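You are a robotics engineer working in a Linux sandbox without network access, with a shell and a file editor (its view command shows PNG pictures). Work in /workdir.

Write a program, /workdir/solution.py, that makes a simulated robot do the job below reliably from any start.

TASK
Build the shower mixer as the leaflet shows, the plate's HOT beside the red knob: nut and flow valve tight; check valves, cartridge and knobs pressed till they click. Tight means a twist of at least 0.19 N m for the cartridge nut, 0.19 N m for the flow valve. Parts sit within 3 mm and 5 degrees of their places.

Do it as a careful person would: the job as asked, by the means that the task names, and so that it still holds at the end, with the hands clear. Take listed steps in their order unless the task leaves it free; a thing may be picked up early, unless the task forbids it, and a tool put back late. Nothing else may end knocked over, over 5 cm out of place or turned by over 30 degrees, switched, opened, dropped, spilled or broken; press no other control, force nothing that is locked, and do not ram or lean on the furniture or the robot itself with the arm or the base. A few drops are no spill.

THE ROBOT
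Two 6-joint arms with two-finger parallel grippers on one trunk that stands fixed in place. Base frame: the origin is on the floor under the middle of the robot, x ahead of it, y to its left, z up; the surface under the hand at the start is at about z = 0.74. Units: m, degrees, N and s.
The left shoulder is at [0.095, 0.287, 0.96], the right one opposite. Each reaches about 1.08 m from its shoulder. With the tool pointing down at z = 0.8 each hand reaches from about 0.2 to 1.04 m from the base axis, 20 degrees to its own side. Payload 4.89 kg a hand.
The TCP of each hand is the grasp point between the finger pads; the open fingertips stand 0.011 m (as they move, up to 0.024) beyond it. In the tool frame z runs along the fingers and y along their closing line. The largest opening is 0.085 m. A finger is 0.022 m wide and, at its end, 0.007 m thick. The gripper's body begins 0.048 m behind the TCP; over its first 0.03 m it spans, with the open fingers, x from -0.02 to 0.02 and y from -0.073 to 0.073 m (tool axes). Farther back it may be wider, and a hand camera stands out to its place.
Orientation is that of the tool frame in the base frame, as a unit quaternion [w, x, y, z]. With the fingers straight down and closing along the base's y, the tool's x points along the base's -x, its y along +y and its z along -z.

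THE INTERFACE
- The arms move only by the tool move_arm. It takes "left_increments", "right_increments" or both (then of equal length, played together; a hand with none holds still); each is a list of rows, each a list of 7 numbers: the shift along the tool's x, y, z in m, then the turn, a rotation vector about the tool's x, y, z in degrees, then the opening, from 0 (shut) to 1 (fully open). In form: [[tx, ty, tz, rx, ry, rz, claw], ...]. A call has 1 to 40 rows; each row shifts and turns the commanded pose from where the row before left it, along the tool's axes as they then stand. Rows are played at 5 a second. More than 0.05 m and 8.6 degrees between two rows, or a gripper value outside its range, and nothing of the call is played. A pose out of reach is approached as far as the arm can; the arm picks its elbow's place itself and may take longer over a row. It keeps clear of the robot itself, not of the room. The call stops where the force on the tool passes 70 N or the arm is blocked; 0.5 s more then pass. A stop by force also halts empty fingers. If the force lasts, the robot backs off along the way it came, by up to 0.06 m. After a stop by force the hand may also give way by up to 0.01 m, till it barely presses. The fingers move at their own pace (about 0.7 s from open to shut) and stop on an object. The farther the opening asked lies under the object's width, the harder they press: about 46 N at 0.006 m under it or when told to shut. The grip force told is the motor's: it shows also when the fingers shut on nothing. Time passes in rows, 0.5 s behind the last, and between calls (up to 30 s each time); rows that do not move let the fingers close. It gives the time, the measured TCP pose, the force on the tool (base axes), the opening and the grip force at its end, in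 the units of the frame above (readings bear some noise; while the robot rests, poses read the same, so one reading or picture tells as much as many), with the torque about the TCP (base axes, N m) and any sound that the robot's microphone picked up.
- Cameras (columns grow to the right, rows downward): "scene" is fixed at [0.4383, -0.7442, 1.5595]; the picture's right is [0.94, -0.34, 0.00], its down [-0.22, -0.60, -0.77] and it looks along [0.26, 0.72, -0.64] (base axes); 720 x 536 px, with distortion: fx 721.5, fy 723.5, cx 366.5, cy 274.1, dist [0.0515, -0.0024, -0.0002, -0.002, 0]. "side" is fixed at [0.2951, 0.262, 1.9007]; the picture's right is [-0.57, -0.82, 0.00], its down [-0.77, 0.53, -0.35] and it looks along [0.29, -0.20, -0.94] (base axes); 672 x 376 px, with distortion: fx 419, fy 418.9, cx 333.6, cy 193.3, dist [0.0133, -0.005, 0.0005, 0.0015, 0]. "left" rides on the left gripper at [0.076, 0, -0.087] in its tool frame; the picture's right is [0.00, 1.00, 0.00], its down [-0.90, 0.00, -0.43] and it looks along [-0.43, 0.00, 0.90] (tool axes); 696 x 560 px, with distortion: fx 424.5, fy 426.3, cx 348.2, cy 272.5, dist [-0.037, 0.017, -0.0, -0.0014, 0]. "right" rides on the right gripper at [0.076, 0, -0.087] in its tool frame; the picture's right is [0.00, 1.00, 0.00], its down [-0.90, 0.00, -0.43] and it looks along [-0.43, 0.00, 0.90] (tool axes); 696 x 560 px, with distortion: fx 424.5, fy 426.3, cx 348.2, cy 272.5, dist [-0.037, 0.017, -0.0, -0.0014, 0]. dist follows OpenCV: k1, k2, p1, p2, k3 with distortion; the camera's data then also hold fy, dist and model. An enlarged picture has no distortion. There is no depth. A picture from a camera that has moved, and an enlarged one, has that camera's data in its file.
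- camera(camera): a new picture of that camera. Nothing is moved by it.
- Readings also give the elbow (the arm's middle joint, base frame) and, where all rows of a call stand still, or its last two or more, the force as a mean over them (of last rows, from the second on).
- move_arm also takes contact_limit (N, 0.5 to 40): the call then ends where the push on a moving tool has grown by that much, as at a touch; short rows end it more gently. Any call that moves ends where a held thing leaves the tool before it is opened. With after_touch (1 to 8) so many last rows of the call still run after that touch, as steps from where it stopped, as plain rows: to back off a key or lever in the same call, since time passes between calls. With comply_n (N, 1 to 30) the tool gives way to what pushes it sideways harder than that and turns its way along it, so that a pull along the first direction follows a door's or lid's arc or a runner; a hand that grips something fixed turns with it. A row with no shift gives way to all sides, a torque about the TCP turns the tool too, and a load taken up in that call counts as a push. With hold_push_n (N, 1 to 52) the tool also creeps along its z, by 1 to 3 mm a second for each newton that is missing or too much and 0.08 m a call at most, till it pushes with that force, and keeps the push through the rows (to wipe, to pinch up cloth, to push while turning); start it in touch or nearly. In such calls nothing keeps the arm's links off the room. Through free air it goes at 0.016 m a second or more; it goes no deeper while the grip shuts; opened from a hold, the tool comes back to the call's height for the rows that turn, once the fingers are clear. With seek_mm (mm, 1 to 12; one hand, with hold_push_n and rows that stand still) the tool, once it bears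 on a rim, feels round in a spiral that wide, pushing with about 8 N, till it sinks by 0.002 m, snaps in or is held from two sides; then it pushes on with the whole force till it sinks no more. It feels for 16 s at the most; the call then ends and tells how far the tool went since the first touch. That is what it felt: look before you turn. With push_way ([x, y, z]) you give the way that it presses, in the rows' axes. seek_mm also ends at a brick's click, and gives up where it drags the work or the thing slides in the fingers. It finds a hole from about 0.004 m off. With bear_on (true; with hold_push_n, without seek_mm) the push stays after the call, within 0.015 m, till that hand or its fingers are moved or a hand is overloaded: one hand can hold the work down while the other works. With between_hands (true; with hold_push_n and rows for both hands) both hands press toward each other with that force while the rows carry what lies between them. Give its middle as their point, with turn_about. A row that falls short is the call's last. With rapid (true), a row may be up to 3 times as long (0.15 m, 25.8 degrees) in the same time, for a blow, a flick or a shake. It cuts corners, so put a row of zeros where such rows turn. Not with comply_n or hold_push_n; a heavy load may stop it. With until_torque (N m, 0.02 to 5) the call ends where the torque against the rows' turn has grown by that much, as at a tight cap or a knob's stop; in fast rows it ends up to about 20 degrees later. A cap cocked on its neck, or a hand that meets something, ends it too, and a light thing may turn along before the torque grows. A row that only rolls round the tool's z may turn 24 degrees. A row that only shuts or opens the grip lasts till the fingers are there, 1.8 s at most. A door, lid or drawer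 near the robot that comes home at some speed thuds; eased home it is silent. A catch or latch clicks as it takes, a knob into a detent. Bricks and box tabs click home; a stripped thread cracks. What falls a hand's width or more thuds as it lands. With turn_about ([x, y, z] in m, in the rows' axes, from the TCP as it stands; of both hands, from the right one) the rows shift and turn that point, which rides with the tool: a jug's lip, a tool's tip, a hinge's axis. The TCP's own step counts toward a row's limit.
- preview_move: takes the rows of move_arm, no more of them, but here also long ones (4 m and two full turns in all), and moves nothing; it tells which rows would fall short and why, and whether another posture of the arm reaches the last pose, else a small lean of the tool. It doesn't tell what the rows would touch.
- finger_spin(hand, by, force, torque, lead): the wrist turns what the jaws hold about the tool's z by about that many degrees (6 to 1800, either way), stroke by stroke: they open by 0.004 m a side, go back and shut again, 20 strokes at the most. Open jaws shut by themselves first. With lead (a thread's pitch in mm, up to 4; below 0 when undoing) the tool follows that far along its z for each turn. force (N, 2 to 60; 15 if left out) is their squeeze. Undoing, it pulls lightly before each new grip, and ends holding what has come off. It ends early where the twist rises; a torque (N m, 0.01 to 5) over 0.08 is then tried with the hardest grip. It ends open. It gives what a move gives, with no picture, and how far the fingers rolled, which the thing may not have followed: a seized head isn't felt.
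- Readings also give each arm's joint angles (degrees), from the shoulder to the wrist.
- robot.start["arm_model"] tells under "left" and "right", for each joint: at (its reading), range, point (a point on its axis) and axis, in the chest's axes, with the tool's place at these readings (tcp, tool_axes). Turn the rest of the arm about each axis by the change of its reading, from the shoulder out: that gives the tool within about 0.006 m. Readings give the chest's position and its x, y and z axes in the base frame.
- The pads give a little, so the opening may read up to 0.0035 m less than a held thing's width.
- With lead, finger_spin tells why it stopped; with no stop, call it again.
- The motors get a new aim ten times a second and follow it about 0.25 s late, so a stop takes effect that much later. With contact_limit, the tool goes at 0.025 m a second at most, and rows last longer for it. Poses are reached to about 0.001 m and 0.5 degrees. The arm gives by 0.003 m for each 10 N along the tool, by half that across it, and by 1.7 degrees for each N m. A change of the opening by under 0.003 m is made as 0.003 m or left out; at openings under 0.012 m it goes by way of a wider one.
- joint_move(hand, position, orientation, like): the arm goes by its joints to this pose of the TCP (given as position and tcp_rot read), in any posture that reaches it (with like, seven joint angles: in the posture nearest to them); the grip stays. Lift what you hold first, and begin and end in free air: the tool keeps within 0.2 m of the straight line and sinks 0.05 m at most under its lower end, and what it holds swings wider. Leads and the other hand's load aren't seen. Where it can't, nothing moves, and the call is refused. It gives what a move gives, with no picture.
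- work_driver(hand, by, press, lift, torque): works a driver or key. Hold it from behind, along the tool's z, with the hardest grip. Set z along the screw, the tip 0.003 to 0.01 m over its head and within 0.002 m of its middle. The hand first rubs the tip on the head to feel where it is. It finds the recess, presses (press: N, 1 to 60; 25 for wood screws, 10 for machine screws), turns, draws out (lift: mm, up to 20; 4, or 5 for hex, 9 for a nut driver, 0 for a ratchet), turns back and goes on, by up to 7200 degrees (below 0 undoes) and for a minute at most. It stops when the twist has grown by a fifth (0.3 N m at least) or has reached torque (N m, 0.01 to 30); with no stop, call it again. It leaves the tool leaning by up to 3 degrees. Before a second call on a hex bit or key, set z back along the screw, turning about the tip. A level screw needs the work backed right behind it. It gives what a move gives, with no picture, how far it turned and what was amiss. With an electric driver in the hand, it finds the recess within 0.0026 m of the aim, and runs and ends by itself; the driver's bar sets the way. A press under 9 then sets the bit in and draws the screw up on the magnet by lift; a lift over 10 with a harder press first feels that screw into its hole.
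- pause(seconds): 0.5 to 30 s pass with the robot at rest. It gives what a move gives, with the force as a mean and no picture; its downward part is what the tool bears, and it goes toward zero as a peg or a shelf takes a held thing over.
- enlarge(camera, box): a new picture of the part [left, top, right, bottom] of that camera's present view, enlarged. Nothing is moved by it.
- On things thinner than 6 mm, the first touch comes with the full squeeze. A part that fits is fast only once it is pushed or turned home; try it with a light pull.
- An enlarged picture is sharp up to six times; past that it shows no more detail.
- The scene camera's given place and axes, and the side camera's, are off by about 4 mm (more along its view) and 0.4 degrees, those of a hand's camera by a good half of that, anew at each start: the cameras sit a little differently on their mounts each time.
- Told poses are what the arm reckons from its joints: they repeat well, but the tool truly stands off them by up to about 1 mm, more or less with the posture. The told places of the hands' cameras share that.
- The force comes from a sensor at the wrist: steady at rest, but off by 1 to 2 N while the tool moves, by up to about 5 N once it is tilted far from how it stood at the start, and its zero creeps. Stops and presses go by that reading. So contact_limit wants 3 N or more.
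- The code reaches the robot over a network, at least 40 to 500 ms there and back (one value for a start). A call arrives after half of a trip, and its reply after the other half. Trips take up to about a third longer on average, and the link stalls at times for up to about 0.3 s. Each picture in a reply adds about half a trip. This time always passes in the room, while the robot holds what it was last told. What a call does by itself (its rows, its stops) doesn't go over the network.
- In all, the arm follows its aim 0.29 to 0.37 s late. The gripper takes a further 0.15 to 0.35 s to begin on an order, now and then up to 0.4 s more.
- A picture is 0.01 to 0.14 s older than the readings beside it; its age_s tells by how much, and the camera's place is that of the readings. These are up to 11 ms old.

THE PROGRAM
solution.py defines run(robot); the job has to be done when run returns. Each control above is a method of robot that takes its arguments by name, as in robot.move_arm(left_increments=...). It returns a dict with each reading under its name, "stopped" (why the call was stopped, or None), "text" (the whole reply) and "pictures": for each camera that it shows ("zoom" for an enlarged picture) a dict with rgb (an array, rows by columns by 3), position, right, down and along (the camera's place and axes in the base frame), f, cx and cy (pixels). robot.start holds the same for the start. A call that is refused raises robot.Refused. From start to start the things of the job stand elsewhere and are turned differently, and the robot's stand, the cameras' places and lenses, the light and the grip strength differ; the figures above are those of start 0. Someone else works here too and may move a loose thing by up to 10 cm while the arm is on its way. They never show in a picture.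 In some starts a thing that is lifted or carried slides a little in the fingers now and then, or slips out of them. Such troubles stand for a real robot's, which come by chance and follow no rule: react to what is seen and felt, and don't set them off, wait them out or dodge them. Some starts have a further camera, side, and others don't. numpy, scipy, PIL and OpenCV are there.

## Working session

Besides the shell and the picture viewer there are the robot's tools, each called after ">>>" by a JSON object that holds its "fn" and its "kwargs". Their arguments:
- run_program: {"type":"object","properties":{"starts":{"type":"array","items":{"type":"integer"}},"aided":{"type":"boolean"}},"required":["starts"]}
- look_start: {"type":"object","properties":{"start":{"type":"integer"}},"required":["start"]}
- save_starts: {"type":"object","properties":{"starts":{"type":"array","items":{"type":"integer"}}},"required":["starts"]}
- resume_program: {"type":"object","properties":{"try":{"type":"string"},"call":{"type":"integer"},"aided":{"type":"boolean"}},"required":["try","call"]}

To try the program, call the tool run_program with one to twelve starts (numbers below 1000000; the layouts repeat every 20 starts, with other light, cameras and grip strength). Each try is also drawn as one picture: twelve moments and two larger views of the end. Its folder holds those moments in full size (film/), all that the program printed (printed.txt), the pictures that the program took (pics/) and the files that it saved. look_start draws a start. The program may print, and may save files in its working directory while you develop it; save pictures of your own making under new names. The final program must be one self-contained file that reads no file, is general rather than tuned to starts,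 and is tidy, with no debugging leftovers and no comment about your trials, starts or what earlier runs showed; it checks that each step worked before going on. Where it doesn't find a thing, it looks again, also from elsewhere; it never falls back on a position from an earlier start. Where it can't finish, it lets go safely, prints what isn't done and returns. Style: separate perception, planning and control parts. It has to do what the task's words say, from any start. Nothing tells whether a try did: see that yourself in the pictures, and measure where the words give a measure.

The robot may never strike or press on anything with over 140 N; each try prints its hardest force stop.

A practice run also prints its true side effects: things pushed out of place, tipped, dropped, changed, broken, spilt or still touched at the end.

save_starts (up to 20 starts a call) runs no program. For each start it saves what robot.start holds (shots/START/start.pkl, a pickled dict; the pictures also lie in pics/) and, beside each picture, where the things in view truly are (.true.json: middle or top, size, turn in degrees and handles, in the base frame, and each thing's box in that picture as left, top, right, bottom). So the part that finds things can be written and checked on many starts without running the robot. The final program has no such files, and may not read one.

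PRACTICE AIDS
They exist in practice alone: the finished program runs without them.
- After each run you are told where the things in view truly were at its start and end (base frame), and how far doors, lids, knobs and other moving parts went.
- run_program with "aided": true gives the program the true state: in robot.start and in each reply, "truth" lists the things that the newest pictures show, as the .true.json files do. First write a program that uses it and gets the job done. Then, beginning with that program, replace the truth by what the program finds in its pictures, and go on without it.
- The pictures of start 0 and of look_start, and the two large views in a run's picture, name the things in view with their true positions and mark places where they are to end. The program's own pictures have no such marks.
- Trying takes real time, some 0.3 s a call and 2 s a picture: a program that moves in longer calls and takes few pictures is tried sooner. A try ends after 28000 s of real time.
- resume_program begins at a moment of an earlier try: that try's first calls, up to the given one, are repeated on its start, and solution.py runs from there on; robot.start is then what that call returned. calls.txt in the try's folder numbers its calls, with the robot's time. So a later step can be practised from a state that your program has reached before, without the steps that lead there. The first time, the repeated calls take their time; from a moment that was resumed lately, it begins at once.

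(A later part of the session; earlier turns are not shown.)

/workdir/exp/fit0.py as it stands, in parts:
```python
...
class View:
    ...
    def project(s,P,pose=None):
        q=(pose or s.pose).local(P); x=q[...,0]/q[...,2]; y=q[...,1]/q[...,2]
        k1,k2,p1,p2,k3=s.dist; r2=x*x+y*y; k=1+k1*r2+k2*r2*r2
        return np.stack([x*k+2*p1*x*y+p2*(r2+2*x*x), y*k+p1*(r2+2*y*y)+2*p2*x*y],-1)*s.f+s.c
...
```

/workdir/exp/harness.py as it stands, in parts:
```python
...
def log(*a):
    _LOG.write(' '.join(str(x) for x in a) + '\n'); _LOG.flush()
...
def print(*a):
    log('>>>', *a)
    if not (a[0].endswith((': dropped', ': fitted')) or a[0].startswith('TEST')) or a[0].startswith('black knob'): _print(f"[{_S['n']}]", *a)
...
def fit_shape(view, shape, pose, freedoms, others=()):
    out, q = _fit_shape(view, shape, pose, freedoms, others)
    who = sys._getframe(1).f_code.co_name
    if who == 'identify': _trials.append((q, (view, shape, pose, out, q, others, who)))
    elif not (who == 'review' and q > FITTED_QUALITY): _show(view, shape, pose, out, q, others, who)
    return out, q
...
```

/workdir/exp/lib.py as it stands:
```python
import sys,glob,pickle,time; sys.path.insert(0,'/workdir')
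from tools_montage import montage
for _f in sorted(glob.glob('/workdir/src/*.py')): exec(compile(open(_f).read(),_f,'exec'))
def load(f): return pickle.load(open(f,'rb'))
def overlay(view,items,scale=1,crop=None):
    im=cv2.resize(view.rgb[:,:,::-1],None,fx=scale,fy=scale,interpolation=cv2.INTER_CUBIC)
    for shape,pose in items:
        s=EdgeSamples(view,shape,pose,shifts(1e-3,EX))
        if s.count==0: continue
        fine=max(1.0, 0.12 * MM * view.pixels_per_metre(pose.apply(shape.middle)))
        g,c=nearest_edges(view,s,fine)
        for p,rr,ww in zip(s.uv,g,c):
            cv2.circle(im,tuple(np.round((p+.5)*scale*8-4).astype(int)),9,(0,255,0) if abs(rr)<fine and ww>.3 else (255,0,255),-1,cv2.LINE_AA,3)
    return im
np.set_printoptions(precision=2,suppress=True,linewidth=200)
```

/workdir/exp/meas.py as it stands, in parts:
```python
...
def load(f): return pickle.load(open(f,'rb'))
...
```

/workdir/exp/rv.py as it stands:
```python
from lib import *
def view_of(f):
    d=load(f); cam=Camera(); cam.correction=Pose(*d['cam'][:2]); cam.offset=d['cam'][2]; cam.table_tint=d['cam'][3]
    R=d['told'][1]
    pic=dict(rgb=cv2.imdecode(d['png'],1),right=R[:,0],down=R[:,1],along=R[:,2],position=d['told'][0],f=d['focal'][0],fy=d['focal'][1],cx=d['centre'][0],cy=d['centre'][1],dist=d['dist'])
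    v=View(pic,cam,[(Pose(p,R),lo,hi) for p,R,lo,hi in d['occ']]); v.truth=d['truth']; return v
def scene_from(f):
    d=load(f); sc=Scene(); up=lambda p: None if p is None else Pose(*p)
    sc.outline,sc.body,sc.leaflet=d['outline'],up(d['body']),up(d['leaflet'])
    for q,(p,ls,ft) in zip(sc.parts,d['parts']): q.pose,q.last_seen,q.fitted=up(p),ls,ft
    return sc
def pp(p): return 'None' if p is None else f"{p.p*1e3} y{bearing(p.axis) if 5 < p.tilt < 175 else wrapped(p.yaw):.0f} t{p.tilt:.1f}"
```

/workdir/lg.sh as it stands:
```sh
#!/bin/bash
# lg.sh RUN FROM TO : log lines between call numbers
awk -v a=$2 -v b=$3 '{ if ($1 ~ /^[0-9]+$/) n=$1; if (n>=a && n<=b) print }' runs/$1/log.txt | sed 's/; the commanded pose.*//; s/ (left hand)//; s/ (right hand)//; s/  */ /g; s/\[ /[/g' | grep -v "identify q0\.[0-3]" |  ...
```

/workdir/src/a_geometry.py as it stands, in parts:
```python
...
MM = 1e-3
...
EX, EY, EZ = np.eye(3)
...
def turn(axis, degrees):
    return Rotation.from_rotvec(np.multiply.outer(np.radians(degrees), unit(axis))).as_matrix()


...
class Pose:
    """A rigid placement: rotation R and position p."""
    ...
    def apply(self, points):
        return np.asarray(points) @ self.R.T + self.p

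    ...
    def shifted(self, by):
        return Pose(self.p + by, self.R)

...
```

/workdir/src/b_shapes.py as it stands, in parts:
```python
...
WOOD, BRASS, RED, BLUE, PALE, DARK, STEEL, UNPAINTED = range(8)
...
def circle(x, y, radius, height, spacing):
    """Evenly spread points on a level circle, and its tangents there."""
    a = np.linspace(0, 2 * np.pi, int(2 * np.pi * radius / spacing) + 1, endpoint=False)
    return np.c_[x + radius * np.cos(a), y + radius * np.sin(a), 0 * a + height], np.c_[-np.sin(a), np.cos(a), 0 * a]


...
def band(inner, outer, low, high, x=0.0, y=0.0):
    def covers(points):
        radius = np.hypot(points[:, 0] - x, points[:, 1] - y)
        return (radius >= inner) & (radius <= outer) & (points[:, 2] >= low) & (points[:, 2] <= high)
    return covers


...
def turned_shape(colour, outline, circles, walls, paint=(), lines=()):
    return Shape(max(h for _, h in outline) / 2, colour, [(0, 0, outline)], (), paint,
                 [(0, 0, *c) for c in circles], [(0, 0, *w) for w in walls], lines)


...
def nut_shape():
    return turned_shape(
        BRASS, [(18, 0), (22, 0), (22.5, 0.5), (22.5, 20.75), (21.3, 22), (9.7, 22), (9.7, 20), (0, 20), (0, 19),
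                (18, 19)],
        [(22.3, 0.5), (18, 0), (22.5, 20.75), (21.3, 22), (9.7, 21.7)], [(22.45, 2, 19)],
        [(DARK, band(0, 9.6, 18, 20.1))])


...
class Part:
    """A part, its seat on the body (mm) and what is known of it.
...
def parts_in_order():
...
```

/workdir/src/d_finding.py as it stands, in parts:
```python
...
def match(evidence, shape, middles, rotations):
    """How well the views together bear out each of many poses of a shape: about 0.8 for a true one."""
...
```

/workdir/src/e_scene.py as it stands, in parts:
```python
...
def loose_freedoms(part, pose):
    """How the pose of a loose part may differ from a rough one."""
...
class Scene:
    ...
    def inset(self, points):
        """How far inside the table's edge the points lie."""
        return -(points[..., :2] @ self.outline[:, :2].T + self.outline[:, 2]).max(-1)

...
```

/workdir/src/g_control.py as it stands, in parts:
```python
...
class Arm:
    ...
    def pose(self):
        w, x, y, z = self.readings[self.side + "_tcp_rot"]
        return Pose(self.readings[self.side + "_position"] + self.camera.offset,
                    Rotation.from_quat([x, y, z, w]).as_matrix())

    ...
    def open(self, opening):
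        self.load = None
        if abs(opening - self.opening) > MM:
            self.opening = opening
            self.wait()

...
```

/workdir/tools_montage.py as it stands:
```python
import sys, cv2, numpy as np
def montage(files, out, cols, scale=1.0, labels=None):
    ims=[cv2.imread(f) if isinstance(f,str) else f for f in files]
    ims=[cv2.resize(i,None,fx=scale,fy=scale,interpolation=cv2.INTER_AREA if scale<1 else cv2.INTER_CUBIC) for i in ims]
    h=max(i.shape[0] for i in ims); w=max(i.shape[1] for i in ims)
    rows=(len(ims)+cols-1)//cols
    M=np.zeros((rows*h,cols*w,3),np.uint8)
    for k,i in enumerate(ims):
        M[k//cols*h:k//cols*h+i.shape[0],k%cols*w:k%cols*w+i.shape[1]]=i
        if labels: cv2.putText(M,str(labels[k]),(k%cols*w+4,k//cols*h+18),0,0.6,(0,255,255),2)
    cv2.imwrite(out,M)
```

```bash
cd /workdir && ./lg.sh 022_start25 180 275 230 | grep -v "travel<tour\|rise<\|plan " | cut -c1-190 | head -70
```

```text
181 470s l wait<open<take incr=1 p[746.7 43.8 848.5] y-100 t0 F[-0.4 0.2 0. ] w32.0 
182 472s l take<handle<fit incr=2 p[745.8 43.5 849.3] y-99 t0 F[0. -0.1 -0.1] w32.0 
183 477s l feel<take<handle incr=22 limi=4.0 p[746.2 43.1 769.4] y-99 t0 F[-0.3 0.2 0.3] w32.0 
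184 478s l wait<open<grasp incr=1 p[746.2 43.1 769.5] y-99 t0 F[0. 0.2 0.3] w18.0 
185 480s l wait<grasp<take incr=2 p[746.2 43.1 769.5] y-99 t0 F[-0.1 0. 0.3] w18.0 
186 481s l travel<put_down<handle incr=12 p[731. 86.5 783. ] y-80 t1 F[0.2 -0.2 -0.1] w0.0 @ 5: the held thing left the tool
>>> cartridge: it slipped out of the fingers
 fit f0196_027_identify q0.79 [744.2 5.5 753. ] y95 t90.0 moved[-0.1 0.1 0. ] 1.1deg truth thermostat cartridge d[0.3 0.4 0. ] y5.0 t90 79 20 80 21 35 20 25 18 21 15
 EXAMINE 187 cartridge near [731. 86.5 783.3] -> [744.2 5.5 753. ] y95 t90.0 table=True cpu11
197 519s l travel<approach<handle incr=12 p[741.6 38.6 847.2] y-85 t40 F[-0.1 0.6 0.1] w85.3 
 fit f0199_028_identify q0.80 [743.3 5.7 753. ] y95 t90.0 moved[0.1 -0. 0. ] 1.5deg truth thermostat cartridge d[-0.5 0.6 0. ] y5.0 t90 80 15 80 15 17 17
200 525s l wait<open<take incr=1 p[741.7 38.6 847.2] y-85 t40 F[-0.3 0.6 0.3] w39.6 
201 526s l take<handle<fit incr=2 p[740.8 38.4 847. ] y-86 t40 F[-0.3 0.3 -0.2] w39.6 
202 531s l feel<take<handle incr=21 limi=4.0 p[740.7 40.1 767.7] y-85 t40 F[-0.3 0.3 0.5] w39.6 
203 533s l wait<open<grasp incr=1 p[740.7 40.1 767.7] y-85 t40 F[-0.4 0.3 0.6] w25.6 
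204 534s l wait<grasp<take incr=2 p[740.7 40.1 767.7] y-85 t40 F[-0.2 0.4 0.7] w25.6 
205 544s l travel<put_down<handle incr=40 p[720.2 129.1 795.6] y28 t16 F[-0.1 0.2 0.1] w25.6 
206 550s l travel<put_down<handle incr=25 p[707.5 185.2 787.8] y100 t50 F[-0.2 -0.2 -0.6] w25.6 
207 551s l feel<put_down<handle incr=2 limi=4.0 p[707.2 185.1 785.9] y100 t50 F[0. 0.5 -0.8] w25.6 
 fit f0208_029_fit_in_hand q0.51 [710.6 166. 752. ] y-80 t4.8 moved[0.5 -1.3 0.2] 4.9deg truth thermostat cartridge d[0.3 -1. 0.9] y111.0 t0 
209 552s l feel<put_down<handle incr=3 limi=4.0 p[707. 186.3 784.1] y100 t45 F[-0.2 0.2 -0.9] w25.6 
210 554s l feel<put_down<handle incr=9 limi=4.0 p[707. 186.4 776.8] y100 t45 F[-0.2 -0.1 0.9] w25.6 @ 6: touch
211 556s l feel<put_down<handle incr=5 limi=4.0 p[707.3 186.4 776.8] y100 t45 F[-0.5 0. 0.1] w25.6 @ 3: touch
212 557s l wait<open<put_down incr=1 p[707.3 186.4 776.7] y100 t46 F[-0.2 0.2 -0.2] w40.3 
214 561s l travel<approach<handle incr=2 p[707.1 186.5 835.9] y100 t46 F[-0.6 0.5 -0.9] w40.3 
215 567s l travel<approach<handle incr=22 p[710.6 170.4 875. ] y-20 t0 F[0.2 -0.1 0. ] w85.3 
 fit f0217_030_identify q0.80 [709.9 173.9 740. ] y142 t0.0 moved[0.4 0.4 0. ] 0.0deg truth thermostat cartridge d[-0.1 -0.1 0. ] y111.0 t0 80 80 80 80
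218 572s l wait<open<take incr=1 p[710.7 170.3 875.1] y-20 t0 F[0. 0.1 0.3] w32.4 
219 573s l take<handle<fit incr=2 p[710. 173.9 875.3] y-23 t0 F[-0.2 -0.3 -0.2] w32.4 
220 578s l feel<take<handle incr=20 limi=4.0 p[709.7 173.8 799.1] y-23 t0 F[0.1 0.4 0. ] w32.4 
221 580s l wait<open<grasp incr=1 p[709.6 173.8 799.1] y-23 t0 F[0.2 0.4 0. ] w18.0 
222 581s l wait<grasp<take incr=2 p[709.6 173.8 799.1] y-23 t0 F[-0.2 0.3 0.2] w18.0 
223 585s l insert<handle<fit incr=17 p[630.4 67.9 877.7] y-29 t0 F[0.1 0.5 -0.2] w18.0 
>>> TEST DROP cartridge at [-0.6 58.7 80. ]
224 587s l wait<insert<handle incr=3 p[630.5 68. 877.8] y-29 t0 F[0. 0.3 0.2] w26.3 
226 590s l wait<open<insert incr=1 p[630.3 68. 937.9] y-29 t0 F[-0.3 0.7 -0.1] w0.0 
>>> cartridge: dropped
 fit f0236_031_identify q0.46 [619.1 65.8 858.1] y-33 t165.4 moved[-3.6 3.2 -3.8] 14.6deg truth blue check valve d[12.7 51. 31.2] y-161.0 t0 30 46
 EXAMINE 227 cartridge near [630.3 68. 938.2] -> [619.1 65.8 858.1] y-33 t165.4 table=False cpu7
237 622s l travel<approach<handle incr=8 p[634.5 57.1 925.2] y-29 t35 F[-1.2 -1. 1.5] w85.3 
 fit f0239_032_identify q0.49 [627.6 60.1 855.4] y-179 t175.0 moved[3.5 -2.5 -3.7] 9.6deg truth blue check valve d[16.3 48.5 27.5] y-161.0 t0 49 34
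240 628s l travel<approach<handle incr=19 p[617.3 66.8 922.4] y-29 t45 F[0.6 -0.7 -3.1] w85.3 
>>> cartridge: it is not where it was
 fit f0255_036_identify q0.49 [618.5 68.1 861.6] y-37 t168.3 moved[-5.9 6. -0.6] 11.7deg truth blue check valve d[10.4 53.8 34.4] y-161.0 t0 31 49
 EXAMINE 243 cartridge near [630.3 58.5 819.5] -> [618.5 68.1 861.6] y-37 t168.3 table=False cpu8
256 671s l travel<approach<handle incr=14 p[609.9 72.3 921.7] y-29 t51 F[0.3 -0.6 -2.6] w85.3 
>>> cartridge: it is not where it was
 fit f0267_038_identify q0.48 [618.8 67.3 860.5] y-28 t168.9 moved[-5.4 6.4 -1.9] 11.1deg truth blue check valve d[10.9 54.1 33.1] y-161.0 t0 33 48
 EXAMINE 259 cartridge near [624.4 63.8 826.4] -> [618.8 67.3 860.5] y-28 t168.9 table=False cpu7
268 704s l travel<approach<handle incr=14 p[609.5 71.7 920.7] y-29 t51 F[0.5 -0.7 -2.8] w85.3 
>>> cartridge: it is not where it was
```

```bash
cd /workdir && cat > exp/track.py <<'EOF'
import sys,glob,pickle,re,numpy as np
run,name,a,b=sys.argv[1],sys.argv[2],int(sys.argv[3]),int(sys.argv[4])
T={int(l.split()[0]):float(l.split()[1]) for l in open(f'/workdir/runs/{run}/calls.txt')}
last=None; out=[]
for f in sorted(glob.glob(f'/workdir/runs/{run}/v*.pkl')):
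    n=int(f[-8:-4])
    if a<=n<=b:
        for t in pickle.load(open(f,'rb'))['truth'] or []:
            if name in t['name']:
                c=np.array(t['centre'])*1e3
                if last is None or (T[n]-last[0]>12 and np.linalg.norm(c-last[1])>0):
                    out.append(f"#{n} {T[n]:.0f}s ({c[0]:.0f},{c[1]:.0f},{c[2]:.0f}) t{t['tilt']}"+(f" v={np.linalg.norm(c-last[1])/(T[n]-last[0]):.1f}" if last else '')); last=(T[n],c)
print('; '.join(out))
EOF
python3 exp/track.py 022_start25 thermostat 180 404; python3 exp/track.py 022_start20 "red check" 160 420;  python3 exp/track.py 022_start21 "temperature" 470 694; python3 exp/track.py 022_start27 nut 220 400
```

```text
#180 466s (744,33,753) t90; #190 489s (741,41,753) t90 v=0.4; #208 551s (710,170,787) t0 v=2.2; #216 567s (710,174,776) t0 v=0.7; #230 597s (270,-714,13) t90 v=42.7
#161 419s (304,227,747) t90
#474 1484s (619,-10,757) t0; #488 1520s (730,1006,17) t0 v=34.6
#231 649s (548,100,751) t180
```

```bash
cd /workdir && f() { ./lg.sh $1 $2 $3 260 | grep "EXAMINE\|identify\|>>>" | sed 's/moved.*deg//; s/ fit //; s/_identify//' | cut -c1-170 | head -$4; echo; }; f 022_start27 225 300 14; f 022_start20 155 310 24; f 022_start24 205 394 16; ls runs/022_start27/f02[3-9]* runs/022_start24/f03* | xargs -n1 basename | tr '\n' ' '
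```

```text
>>> cartridge nut: dropped
f0239_033 q0.41 [548. 99.7 762. ] y-67 t180.0  truth cartridge nut d[0. -0.3 0. ] y-33.0 t180 36 41 41 36
 EXAMINE 228 cartridge nut near [768.2 132.7 948.2] -> [548. 99.7 762. ] y-67 t180.0 table=True cpu9
>>> cartridge nut: it is not where it was
f0253_036 q0.46 [549.1 101.6 740. ] y123 t0.0  truth cartridge nut d[1.1 1.6 0. ] y-33.0 t180 46 36 36 46
 EXAMINE 243 cartridge nut near [548. 99.7 751. ] -> [549.1 101.6 740. ] y123 t0.0 table=True cpu6
>>> cartridge nut: it is not where it was
f0267_039 q0.40 [547.5 99.7 762. ] y73 t180.0  truth cartridge nut d[-0.5 -0.3 0. ] y-33.0 t180 34 40 40 35 NONE
 EXAMINE 257 cartridge nut near [549.1 101.6 751. ] -> None table=False cpu8
f0293_043 q0.41 [547.8 99.8 762. ] y-179 t180.0  truth cartridge nut d[-0.2 -0.2 0. ] y-33.0 t180 36 41 41 36 18 19
>>> cartridge nut: it is not where it was

 EXAMINE 134 red check valve near [590.3 142.2 746.7] -> None table=False cpu13
f0183_029 q0.40 [712. 125.4 782.9] y159 t17.3  truth blue check valve d[30.8 6.6 1.9] y-94.0 t0 20 18 20 20 16 14 18 22 23 21 40 35
 EXAMINE 175 red check valve near [694.8 122.9 740. ] -> [712. 125.4 782.9] y159 t17.3 table=False cpu9
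>>> red check valve: it is not where it was
f0195_031 q0.44 [706.5 128. 803.4] y-17 t161.1  truth blue check valve d[32.1 7. 0.5] y-94.0 t0 19 20 19 15 17 18 15 19 17 22 31 44
 EXAMINE 187 red check valve near [708.8 126.6 793.9] -> [706.5 128. 803.4] y-17 t161.1 table=False cpu9
f0198_032 q0.62 [711.7 127.1 807.7] y-51 t173.4  truth blue check valve d[34.5 6.1 4.2] y-94.0 t0 62 44
f0201_033 q0.47 [704.3 121.2 805.8] y23 t155.5  truth blue check valve d[30.7 3.1 3.3] y-94.0 t0 47 35
f0204_034 q0.58 [709.2 125.4 808.4] y-16 t172.3  truth blue check valve d[32.7 5. 5. ] y-94.0 t0 58 25
>>> red check valve: the fingers closed to 0 mm instead of 13 mm
f0220_035 q0.42 [714.6 124.9 782.3] y164 t22.0  truth blue check valve d[32.4 6.1 1. ] y-94.0 t0 15 15 14 15 21 22 19 15 18 16 42 34
 EXAMINE 211 red check valve near [725.4 138.6 813.7] -> [714.6 124.9 782.3] y164 t22.0 table=False cpu9
f0223_036 q0.55 [708.5 126.9 806.1] y-32 t165.5  truth blue check valve d[32.9 5.4 3. ] y-94.0 t0 29 55
f0226_037 q0.68 [712.7 127.4 808. ] y-93 t171.4  truth blue check valve d[34.6 5.7 4.7] y-94.0 t0 68 40
>>> red check valve: it is not where it was
f0247_042 q0.52 [711.5 124.8 806.3] y-172 t177.7  truth blue check valve d[33.1 4.7 2.8] y-94.0 t0 13 52
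 EXAMINE 233 red check valve near [712.6 125.7 796.7] -> [711.5 124.8 806.3] y-172 t177.7 table=False cpu8
>>> red check valve: it is not where it was
f0262_044 q0.48 [706.1 127.9 804.9] y-17 t161.6  truth blue check valve d[31.6 6.9 2. ] y-94.0 t0 15 20 17 19 19 20 20 23 22 23 39 48
 EXAMINE 254 red check valve near [711.1 124.7 794.8] -> [706.1 127.9 804.9] y-17 t161.6 table=False cpu9
f0265_045 q0.61 [711.5 127.2 808.4] y-57 t173.0  truth blue check valve d[34.3 6. 5. ] y-94.0 t0 61 44
f0268_046 q0.42 [704.9 129.9 807. ] y-23 t156.5  truth blue check valve d[31.1 8.1 4.5] y-94.0 t0 42 32
f0271_047 q0.65 [710.6 128.2 808.8] y-58 t168.6  truth blue check valve d[33.8 6.2 5.5] y-94.0 t0 65 23
>>> red check valve: the fingers closed to 0 mm instead of 13 mm

>>> TEST DROP cartridge nut at [-1.5 62. 122. ]
>>> cartridge nut: dropped
f0220_029 q0.45 [781.6 50.1 876.1] y-4 t50.1  truth cartridge nut d[9. 2.5 60.2] y-84.0 t14 18 21 40 45 16 14 15 17 11 12
 EXAMINE 211 cartridge nut near [777.2 58.8 946.4] -> [781.6 50.1 876.1] y-4 t50.1 table=False cpu11
>>> cartridge nut: it is not where it was
f0239_033 q0.73 [780.5 46.4 812.1] y42 t14.1  truth cartridge nut d[1.5 1.2 -0.2] y-84.0 t14 73 48 73 47 48 73 47 73 47 73 23 36
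 EXAMINE 227 cartridge nut near [790. 49.5 883.2] -> [780.5 46.4 812.1] y42 t14.1 table=False cpu13
f0245_034 q0.70 [780.5 45.6 811.4] y43 t14.0  truth cartridge nut d[1.5 0.4 -0.9] y-84.0 t14 70 45
f0262_036 q0.55 [589.8 50.3 740. ] y-170 t0.0  truth cartridge nut d[0.8 0.3 0. ] y-77.0 t0 55 42 54 42 15 12 42 54 12 15
>>> cartridge nut: fitted
f0289_041 q0.69 [839.6 -176. 740. ] y176 t0.0  truth flow valve d[0.6 1. 0. ] y-94.0 t0 69 69 69 69 12 15 17 14 13 13
>>> TEST DROP flow valve at [-0.9 -52.9 80. ]
>>> flow valve: dropped
 EXAMINE 299 flow valve near [775.4 -55.7 930.4] -> None table=False cpu25
 EXAMINE 338 flow valve near [779. -1.9 740. ] -> None table=False cpu26
 EXAMINE 375 flow valve near [779. -1.9 740. ] -> None table=False cpu28

f0308_042_identify.jpg f0310_043_identify.jpg f0312_044_identify.jpg f0314_045_identify.jpg f0316_046_identify.jpg f0318_047_identify.jpg f0347_048_identify.jpg f0349_049_identify.jpg f0351_050_identify.jpg f0353_051_identify.jpg f0355_052_identify.jpg f0357_053_identify.jpg f0384_054_identify.jpg f0386_055_identify.jpg f0388_056_identify.jpg f0390_057_identify.jpg f0392_058_identify.jpg f0394_059_identify.jpg f0237_032_identify.jpg f0239_033_identify.jpg f0242_034_identify.jpg f0251_035_identify.jpg f0253_036_identify.jpg f0256_037_identify.jpg f0265_038_identify.jpg f0267_039_identify.jpg f0269_040_identify.jpg f0271_041_identify.jpg f0291_042_identify.jpg f0293_043_identify.jpg f0296_044_identify.jpg 
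```

```bash
cd /workdir && python3 -c "
from tools_montage import *
import glob
g=lambda p: sorted(glob.glob('runs/022_start'+p+'*'))[0]
montage([g(p) for p in '27/f0239 27/f0242 27/f0253 24/f0308 24/f0310 24/f0312 24/f0316 20/f0198 25/f0236'.split()],'tmp/m1.png',3,0.6)"; python3 exp/track.py 022_start24 "flow valve" 295 400
```

```text
#302 886s (776,-31,826) t65
```

View /workdir/tmp/m1.png

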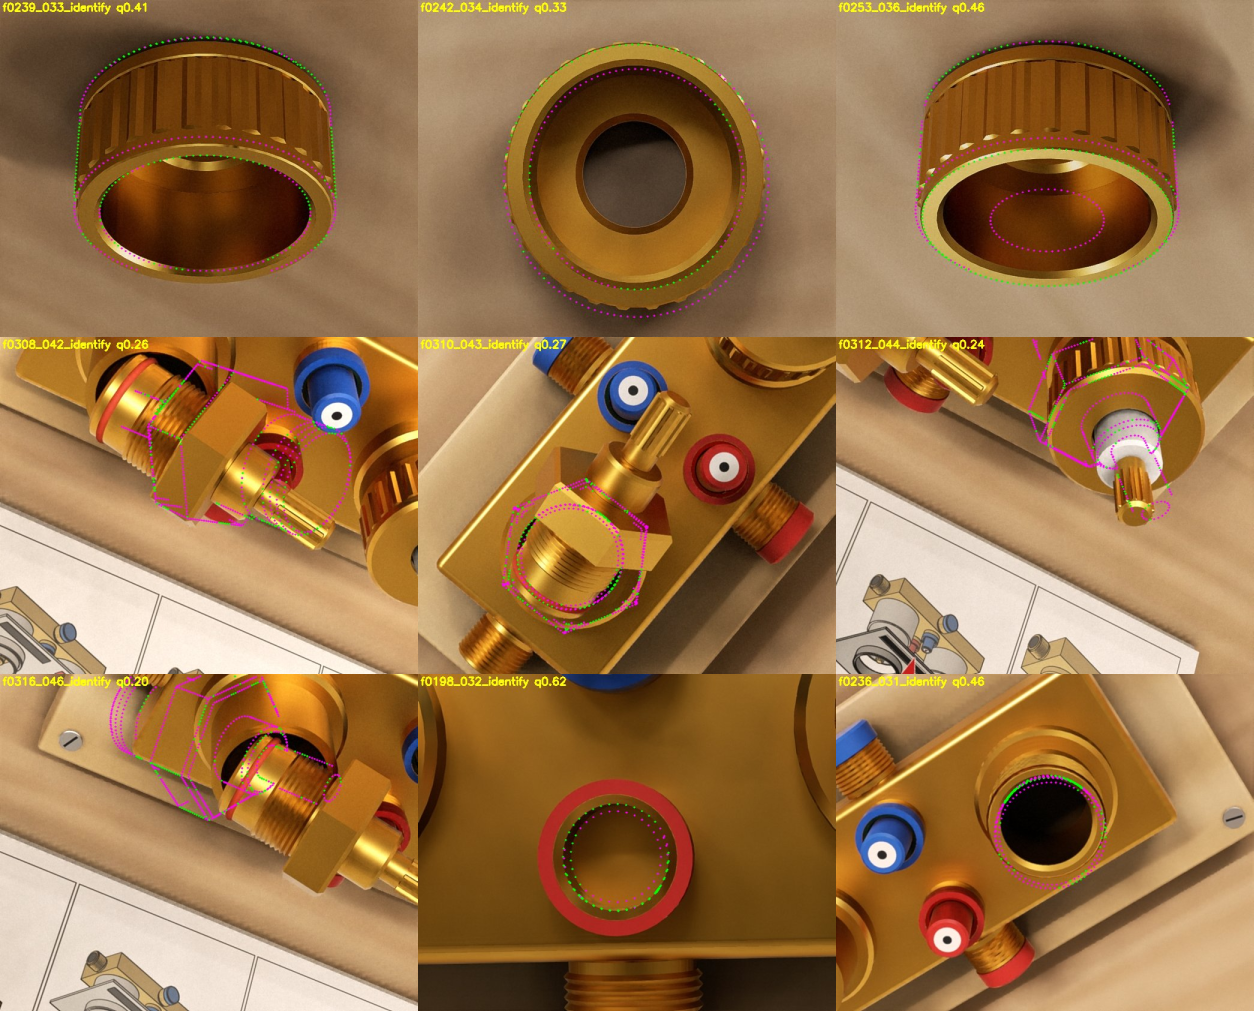

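```bash
cd /workdir && ./lg.sh 022_start20 150 178 150 | cut -c1-100; cat exp/meas.py | head -60; grep -h "EXAMINE.*knob.* t\(90\|180\)" runs/0*/log.txt | cut -c1-150; grep -l "identify.*knob d.* t\(90\|180\)" runs/0*/log.txt
```

```text
150 394s l travel<tour<visit incr=15 p[681.8 176.6 917.2] y-21 t6 F[-0.3 -0.2 0.5] w85.3 
152 398s l travel<tour<visit incr=16 p[653.9 118.5 895.9] y59 t30 F[0.2 0.4 2.2] w85.3 
154 403s l travel<tour<visit incr=16 p[706.6 128. 898.7] y-25 t6 F[-0.1 0.5 0.3] w85.3 
 fit f0155_027_identify q0.42 [707. 127.6 802.9] y-20 t160.8 moved[-1.1 1.2 -0.4] 19.2deg truth blue
156 407s l travel<tour<visit incr=16 p[675. 70.9 878.2] y56 t29 F[0.3 0.5 2.4] w85.3 
 EXAMINE 134 red check valve near [590.3 142.2 746.7] -> None table=False cpu13
158 415s l travel<survey<hunt incr=33 p[475.4 479. 1093.5] y0 t1 F[0. 0.1 0.4] w85.3 
160 419s l travel<survey<hunt incr=19 p[727.3 478.9 1103.7] y-0 t7 F[0.2 -0.4 0.9] w85.3 
162 425s l travel<survey<hunt incr=24 p[727.5 158.8 1103.6] y-0 t7 F[0.2 0.1 1. ] w85.3 
164 429s l travel<survey<hunt incr=19 p[475.4 159.3 1092.7] y0 t0 F[0.2 0.4 0.8] w85.3 
166 433s l survey<hunt<handle incr=13 p[398.8 619.9 1098.2] y0 t0 F[0.1 0.1 0.3] w85.3 
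167 436s r travel<survey<hunt incr=13 p[474.9 -480.4 1092.6] y0 t1 F[-0.6 -0.1 0.6] w85.3 
169 441s r travel<survey<hunt incr=19 p[728. -480.5 1103.2] y0 t7 F[-0.7 -0.7 0.7] w85.3 
171 446s r travel<survey<hunt incr=24 p[729. -159.6 1104.3] y-0 t8 F[-0.6 -0.6 1. ] w85.3 
173 451s r travel<survey<hunt incr=19 p[476. -160.3 1094.3] y0 t1 F[0.6 -0.4 0.6] w85.3 
175 454s r survey<hunt<handle incr=13 p[400.5 -620.8 1099.4] y-0 t0 F[0. 0.2 1. ] w85.3 
176 480s l travel<tour<examine incr=39 p[662.9 138.5 950.2] y-25 t5 F[-0.5 0.8 0.4] w85.3 
178 484s l travel<tour<examine incr=16 p[616.6 10.2 899.1] y55 t29 F[0.3 0.6 2.3] w85.3 
import numpy as np, cv2, pickle, sys
sys.path.insert(0,'/workdir')
from tools_montage import montage
def load(f): return pickle.load(open(f,'rb'))
def proj(pic,P):
    R=np.array([pic['right'],pic['down'],pic['along']]); q=(P-pic['position'])@R.T
    x=q[...,0]/q[...,2]; y=q[...,1]/q[...,2]
    if 'dist' in pic:
        k1,k2,p1,p2,k3=pic['dist']; r2=x*x+y*y; s=1+k1*r2+k2*r2*r2
        x,y=x*s+2*p1*x*y+p2*(r2+2*x*x), y*s+p1*(r2+2*y*y)+2*p2*x*y
    return np.stack([pic['f']*x+pic['cx'],pic.get('fy',pic['f'])*y+pic['cy']],-1)
def rect(pic,o,eu,ev,ur,vr,s=10,grid=5):
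    u=np.arange(ur[0]*s,ur[1]*s)/s; v=np.arange(vr[1]*s,vr[0]*s,-1)/s
    U,V=np.meshgrid(u,v); P=np.array(o)+U[...,None]*np.array(eu)*1e-3+V[...,None]*np.array(ev)*1e-3
    m=proj(pic,P).astype(np.float32)
    im=cv2.remap(pic['rgb'][:,:,::-1].copy(),m[...,0],m[...,1],cv2.INTER_CUBIC); g=im.copy()
    for a in range(int(np.ceil(ur[0]/grid))*grid,ur[1],grid):
        x=int((a-ur[0])*s); cv2.line(g,(x,0),(x,im.shape[0]),(255,255,0),1)
        if a%(2*grid)==0: cv2.putText(im,str(a),(x+2,14),0,0.5,(0,0,0),2);cv2.putText(g,str(a),(x+2,14),0,0.5,(0,0,0),2)
    for a in range(int(np.ceil(vr[0]/grid))*grid,vr[1],grid):
        y=int((vr[1]-a)*s); cv2.line(g,(0,y),(im.shape[1],y),(255,255,0),1)
        if a%(2*grid)==0: cv2.putText(im,str(a),(2,y-2),0,0.5,(0,0,0),2);cv2.putText(g,str(a),(2,y-2),0,0.5,(0,0,0),2)
    return cv2.addWeighted(im,.6,g,.4,0)
def d(yaw,el=0):
    y,e=np.radians([yaw,el]); return np.array([np.cos(y)*np.cos(e),np.sin(y)*np.cos(e),np.sin(e)])
   EXAMINE 529 black knob near [726.3 -32.1 953.9] -> [525.5 -38.9 762. ] y108 t90.0 table=True cpu5
   EXAMINE 502 red knob near [731.8 286.2 954.8] -> [683.4 446.  773.6] y-107 t180.0 table=True cpu9
runs/018_start2/log.txt
runs/022_start26/log.txt
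```

```bash
cd /workdir && grep -h "identify.*knob d.* t\(90\|180\)" runs/018_start2/log.txt runs/022_start26/log.txt | cut -c1-60 ; grep -h "identify.*valve d.* t180" runs/0*/log.txt | cut -c1-60; cd exp; cat > t6.py <<'EOF'
from rv import *
g=lambda p: cv2.imread(sorted(glob.glob('../runs/'+p+'*'))[0])
v=view_of('../runs/022_start20/v0165.pkl'); im=v.rgb[:,:,::-1].copy()
sc=scene_from('../runs/022_start20/exam0175.pkl'); p=np.array([.304,.227,.747]); print(sc.inset(p), v.project(p))
cv2.circle(im,tuple(v.project(p).astype(int)),15,(0,255,0),1)
import subprocess
L=subprocess.run("grep -h 'identify.*knob d.* t\\(90\\|180\\)' ../runs/022_start26/log.txt",shell=True,capture_output=True,text=True).stdout.splitlines()
montage([im]+[g('022_start26/'+l.split()[1]) for l in L[:3]],'../tmp/m1.png',2,0.75)
EOF
python3 t6.py
```

```text
   fit f0538_084_identify q0.75 [525.5 -38.9 762. ] y108 t90
   fit f0541_085_identify q0.62 [525.7 -38.8 762. ] y108 t90
   fit f0511_077_identify q0.65 [683.4 446.  773.6] y-107 t1
   fit f0514_078_identify q0.44 [683.1 445.7 773.6] y-107 t1
   fit f0531_080_identify q0.76 [666.4 425.6 762. ] y40 t90.
-0.0360000000000002 [426.1  -53.67]
```

View /workdir/tmp/m1.png

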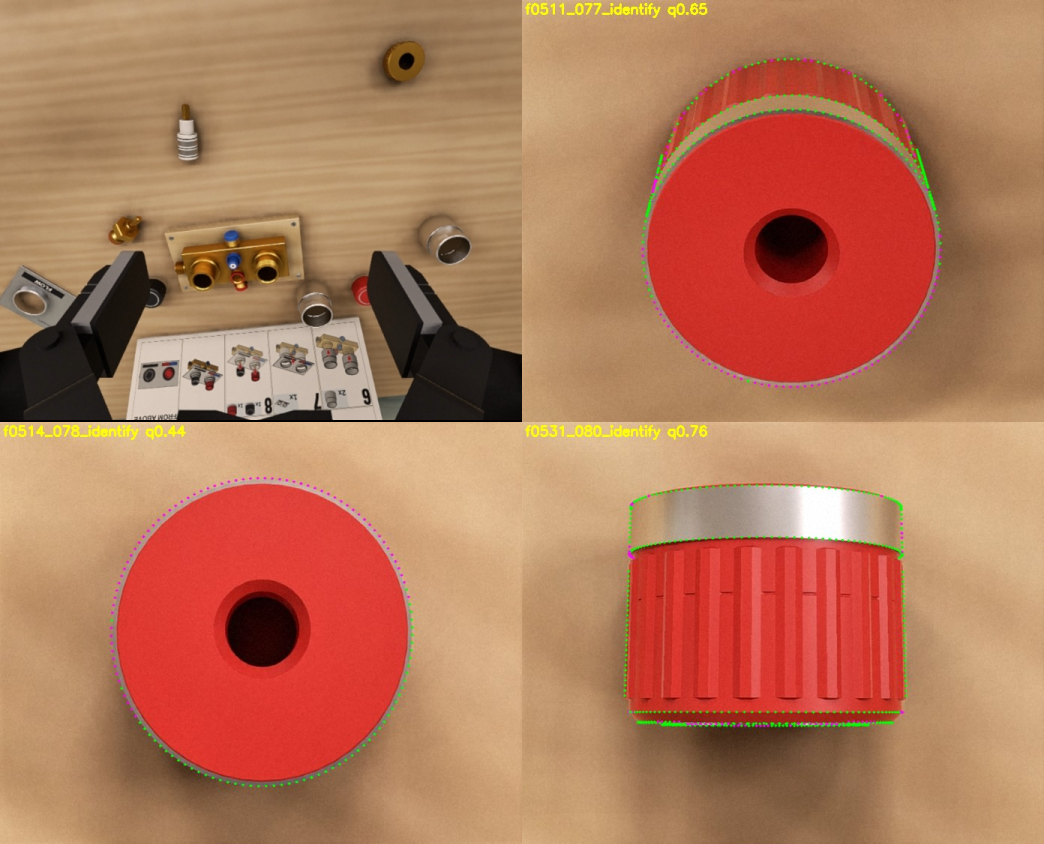

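```bash
cd /workdir/exp; cat > t7.py <<'EOF'
from rv import *
def fitc(run,ns,pose,circ):
    V=[view_of(f'../runs/{run}/v{n:04d}.pkl') for n in ns]
    for v in V:
        # centre by best sum of radial gradient
        def prof(c,h):
            r=np.arange(3,25,0.05); a=np.linspace(0,2*np.pi,180,endpoint=False)
            P=np.stack([np.outer(r,np.cos(a)),np.outer(r,np.sin(a)),np.full((len(r),len(a)),h)],-1)*MM
            uv=v.project(pose.shifted(np.r_[c,0]*MM).apply(P)).astype(np.float32)
            im=cv2.remap(v.smooth,uv,None,cv2.INTER_LINEAR); g=np.linalg.norm(np.gradient(im,axis=0),axis=-1); return r,(g/(g+3)).mean(1)
        best=max(((x,y) for x in np.arange(-2.5,2.5,.25) for y in np.arange(-2.5,2.5,.25)),key=lambda c:(prof(c,0)[1][::1]**4).sum())
        best=optimize.minimize(lambda c:-(prof(c,0)[1]**4).sum(),best,method='Nelder-Mead').x
        for h in circ:
            r,g=prof(best,h); pk=[k for k in range(2,len(r)-2) if g[k]==g[max(0,k-5):k+6].max() and g[k]>.3]
            print(best,h,[(round(r[k],2),round(float(g[k]),2)) for k in pk])
fitc('022_start27',[242,239],Pose([.548,.100,.762],turn(EY,180)),[0,1.3,17,18,19,22])
fitc('022_start26',[514,511],Pose([.6833,.4458,.7736],turn(EY,180)),[0,1.5,2])
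EOF
python3 t7.py | sed 's/np.float64//g'
```

```text
[0.86 0.73] 0 [((8.6), 0.75), ((9.95), 0.84), ((16.4), 0.57), ((17.9), 0.5), ((19.0), 0.49), ((21.65), 0.66)]
[0.86 0.73] 1.3 [((8.65), 0.76), ((10.0), 0.84), ((16.5), 0.57), ((18.05), 0.48), ((19.2), 0.48), ((21.8), 0.65)]
[0.86 0.73] 17 [((9.45), 0.72), ((10.85), 0.52), ((17.65), 0.39), ((18.85), 0.38), ((19.9), 0.44), ((20.95), 0.39), ((23.8), 0.52)]
[0.86 0.73] 18 [((9.5), 0.69), ((10.7), 0.51), ((17.7), 0.38), ((18.95), 0.38), ((20.0), 0.45), ((21.1), 0.39), ((23.9), 0.52)]
[0.86 0.73] 19 [((9.5), 0.67), ((10.7), 0.5), ((17.8), 0.37), ((19.0), 0.38), ((20.05), 0.46), ((21.2), 0.38), ((24.05), 0.51)]
[0.86 0.73] 22 [((9.65), 0.59), ((10.8), 0.47), ((11.25), 0.44), ((18.0), 0.34), ((19.2), 0.37), ((20.35), 0.48), ((21.55), 0.37), ((24.4), 0.49)]
[0.75 0.41] 0 [((16.55), 0.32), ((19.05), 0.69), ((21.6), 0.63)]
[0.75 0.41] 1.3 [((18.15), 0.51), ((20.7), 0.39)]
[0.75 0.41] 17 [((6.65), 0.3), ((9.55), 0.32), ((23.2), 0.42)]
[0.75 0.41] 18 [((3.1), 0.31), ((10.8), 0.31), ((22.25), 0.5), ((22.65), 0.49)]
[0.75 0.41] 19 [((4.55), 0.33), ((9.45), 0.33), ((21.1), 0.36), ((21.85), 0.44)]
[0.75 0.41] 22 [((18.35), 0.3), ((21.35), 0.36), ((22.2), 0.36)]
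[-0.16  0.  ] 0 [((5.4), 0.85), ((7.1), 0.69), ((21.3), 0.86), ((21.9), 0.64)]
[-0.16  0.  ] 1.5 [((5.45), 0.84), ((7.15), 0.68), ((21.45), 0.86), ((22.05), 0.63)]
[-0.16  0.  ] 2 [((5.45), 0.84), ((7.15), 0.67), ((21.5), 0.85), ((22.1), 0.63)]
[0.   0.15] 0 [((5.15), 0.51), ((7.05), 0.53), ((21.3), 0.83), ((21.9), 0.68)]
[0.   0.15] 1.5 [((5.45), 0.8), ((6.5), 0.35), ((21.65), 0.61), ((23.4), 0.3)]
[0.   0.15] 2 [((5.5), 0.6), ((6.35), 0.35), ((21.5), 0.51), ((22.1), 0.51)]
```

```bash
cd /workdir/exp; cat > ds.py <<'EOF'
from rv import *
import re,os
def dataset(pattern,kind='identify'):
    """(run, n, part index, quality, pose, is_true, state file) for logged fits"""
    for lg in sorted(glob.glob(f'/workdir/runs/{pattern}/log.txt')):
        d=os.path.dirname(lg); names=[q.name for q in parts_in_order()] if 'names' not in locals() else names; best={}
        for l in open(lg):
            m=re.match(r'=== (.*) call (\d+)',l)
            if m: k=names.index(m[1]); st=f'{d}/state{int(m[2]):04d}.pkl'
            m=re.match(r' +fit f(\d+)_\d+_'+kind+r' q([\d.]+) \[(.*?)\] y(-?\d+) t([\d.]+) .*truth (.*) d\[(.*?)\] y(\S+) t(\d+)',l)
            if m:
                t=float(m[5]); pose=Pose(np.array(m[3].split(),float)*MM,turn(EZ,float(m[4]))@turn(EY,t))
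                e=np.linalg.norm(np.array(m[7].split(),float)); ok=e<(6.5 if k in(4,7) else 4) and abs(t-float(m[9]))<15 and m[6].split()[-1]==names[k].split()[-1]
                n=int(m[1])
                if n not in best or best[n][3]<float(m[2]): best[n]=(d,n,k,float(m[2]),pose,ok,st)
        yield from best.values()
EOF
cat > t8.py <<'EOF'
from ds import *
D=[(view_of(f'{d}/v{n:04d}.pkl'),pose) for p in('016*','022*') for d,n,k,q,pose,ok,st in dataset(p) if k==3 and ok]
print(len(D),[round(p.tilt) for _,p in D])
def nut(foot=21.65,top=22.5,toph=20.75,face=21.3,hole=9.7,holeh=21.7,wall=22.45):
    return turned_shape(BRASS, [(18, 1.2), (19, 0), (foot, 0), (foot, 3), (wall, 4), (wall, 18), (top,18), (top, toph), (face, 22), (hole, 22), (hole, 20), (0, 20), (0, 19),(9.5,19),(10.7,18),(17.8, 18)],
        [(foot, 0), (19, 0), (18,1.2),(17.7,18),(10.7,18),(9.5,19), (top, toph), (face, 22), (hole, holeh)], [(wall, 4, 18)],[(DARK, band(0, 9.4, 18, 20.1))])
def ev(S):
    part=Part('n',S,0,0,0,0,(0,90,180)); return np.array([fit_shape(v,S,p,loose_freedoms(part,p))[1] for v,p in D])
print('old',ev(nut_shape())); P=dict(foot=21.65,top=22.5,toph=20.75,face=21.3,hole=9.7,holeh=21.7,wall=22.45); b=ev(nut(**P)); print(b)
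for step in(.3,.15):
  for k in P:
    for s in(-step,step):
        while True:
            Q=dict(P); Q[k]+=s; e=ev(nut(**Q))
            if e.mean()>b.mean()+.002: P,b=Q,e
            else: break
print(P,b)
EOF
time python3 t8.py
```

```text
83 [0, 0, 0, 0, 0, 0, 0, 0, 0, 0, 14, 14, 0, 0, 0, 0, 0, 180, 180, 180, 180, 180, 180, 180, 180, 180, 180, 180, 180, 180, 180, 180, 180, 180, 180, 180, 180, 180, 180, 180, 180, 180, 180, 180, 180, 180, 180, 180, 180, 180, 180, 180, 180, 180, 180, 180, 180, 180, 180, 180, 180, 180, 180, 180, 180, 180, 180, 180, 180, 180, 180, 180, 180, 180, 180, 180, 180, 180, 180, 180, 180, 180, 180]
old [0.51 0.47 0.57 0.45 0.56 0.48 0.57 0.49 0.54 0.5  0.69 0.67 0.54 0.52 0.68 0.7  0.54 0.38 0.41 0.32 0.39 0.39 0.4  0.39 0.41 0.34 0.38 0.4  0.36 0.4  0.32 0.37 0.42 0.29 0.38 0.41 0.33 0.39 0.4
 0.32 0.37 0.4  0.38 0.4  0.33 0.38 0.4  0.39 0.4  0.4  0.32 0.38 0.41 0.38 0.38 0.39 0.37 0.38 0.39 0.37 0.4  0.38 0.42 0.3  0.39 0.38 0.39 0.39 0.36 0.38 0.38 0.4  0.38 0.39 0.38 0.4  0.32 0.39
 0.4  0.33 0.37 0.4  0.32]
[0.52 0.5  0.55 0.5  0.57 0.53 0.61 0.5  0.57 0.55 0.7  0.69 0.59 0.57 0.71 0.72 0.59 0.53 0.66 0.54 0.52 0.51 0.67 0.54 0.67 0.55 0.52 0.66 0.48 0.65 0.57 0.5  0.65 0.56 0.53 0.69 0.56 0.54 0.68
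 0.54 0.5  0.69 0.53 0.7  0.55 0.51 0.69 0.53 0.68 0.56 0.56 0.52 0.68 0.52 0.68 0.53 0.52 0.52 0.69 0.53 0.68 0.55 0.68 0.56 0.54 0.68 0.52 0.68 0.47 0.68 0.53 0.69 0.52 0.69 0.53 0.66 0.54 0.53
 0.66 0.56 0.52 0.68 0.56]
{'foot': 21.5, 'top': 22.5, 'toph': 20.75, 'face': 21.150000000000002, 'hole': 9.7, 'holeh': 21.7, 'wall': 22.45} [0.6  0.58 0.59 0.59 0.6  0.62 0.66 0.59 0.66 0.63 0.64 0.65 0.65 0.65 0.67 0.66 0.67 0.58 0.63 0.55 0.57 0.57 0.66 0.59 0.63 0.55 0.57 0.64 0.55 0.61 0.56 0.57 0.6  0.55 0.58 0.68 0.55 0.58 0.64
 0.54 0.56 0.69 0.58 0.71 0.55 0.58 0.7  0.57 0.67 0.59 0.55 0.58 0.67 0.57 0.69 0.58 0.59 0.57 0.68 0.57 0.68 0.59 0.68 0.56 0.58 0.7  0.57 0.69 0.55 0.69 0.58 0.69 0.58 0.69 0.58 0.64 0.55 0.59
 0.64 0.55 0.57 0.68 0.55]
real	6m33.588s
user	12m41.545s
sys	0m16.484s
```

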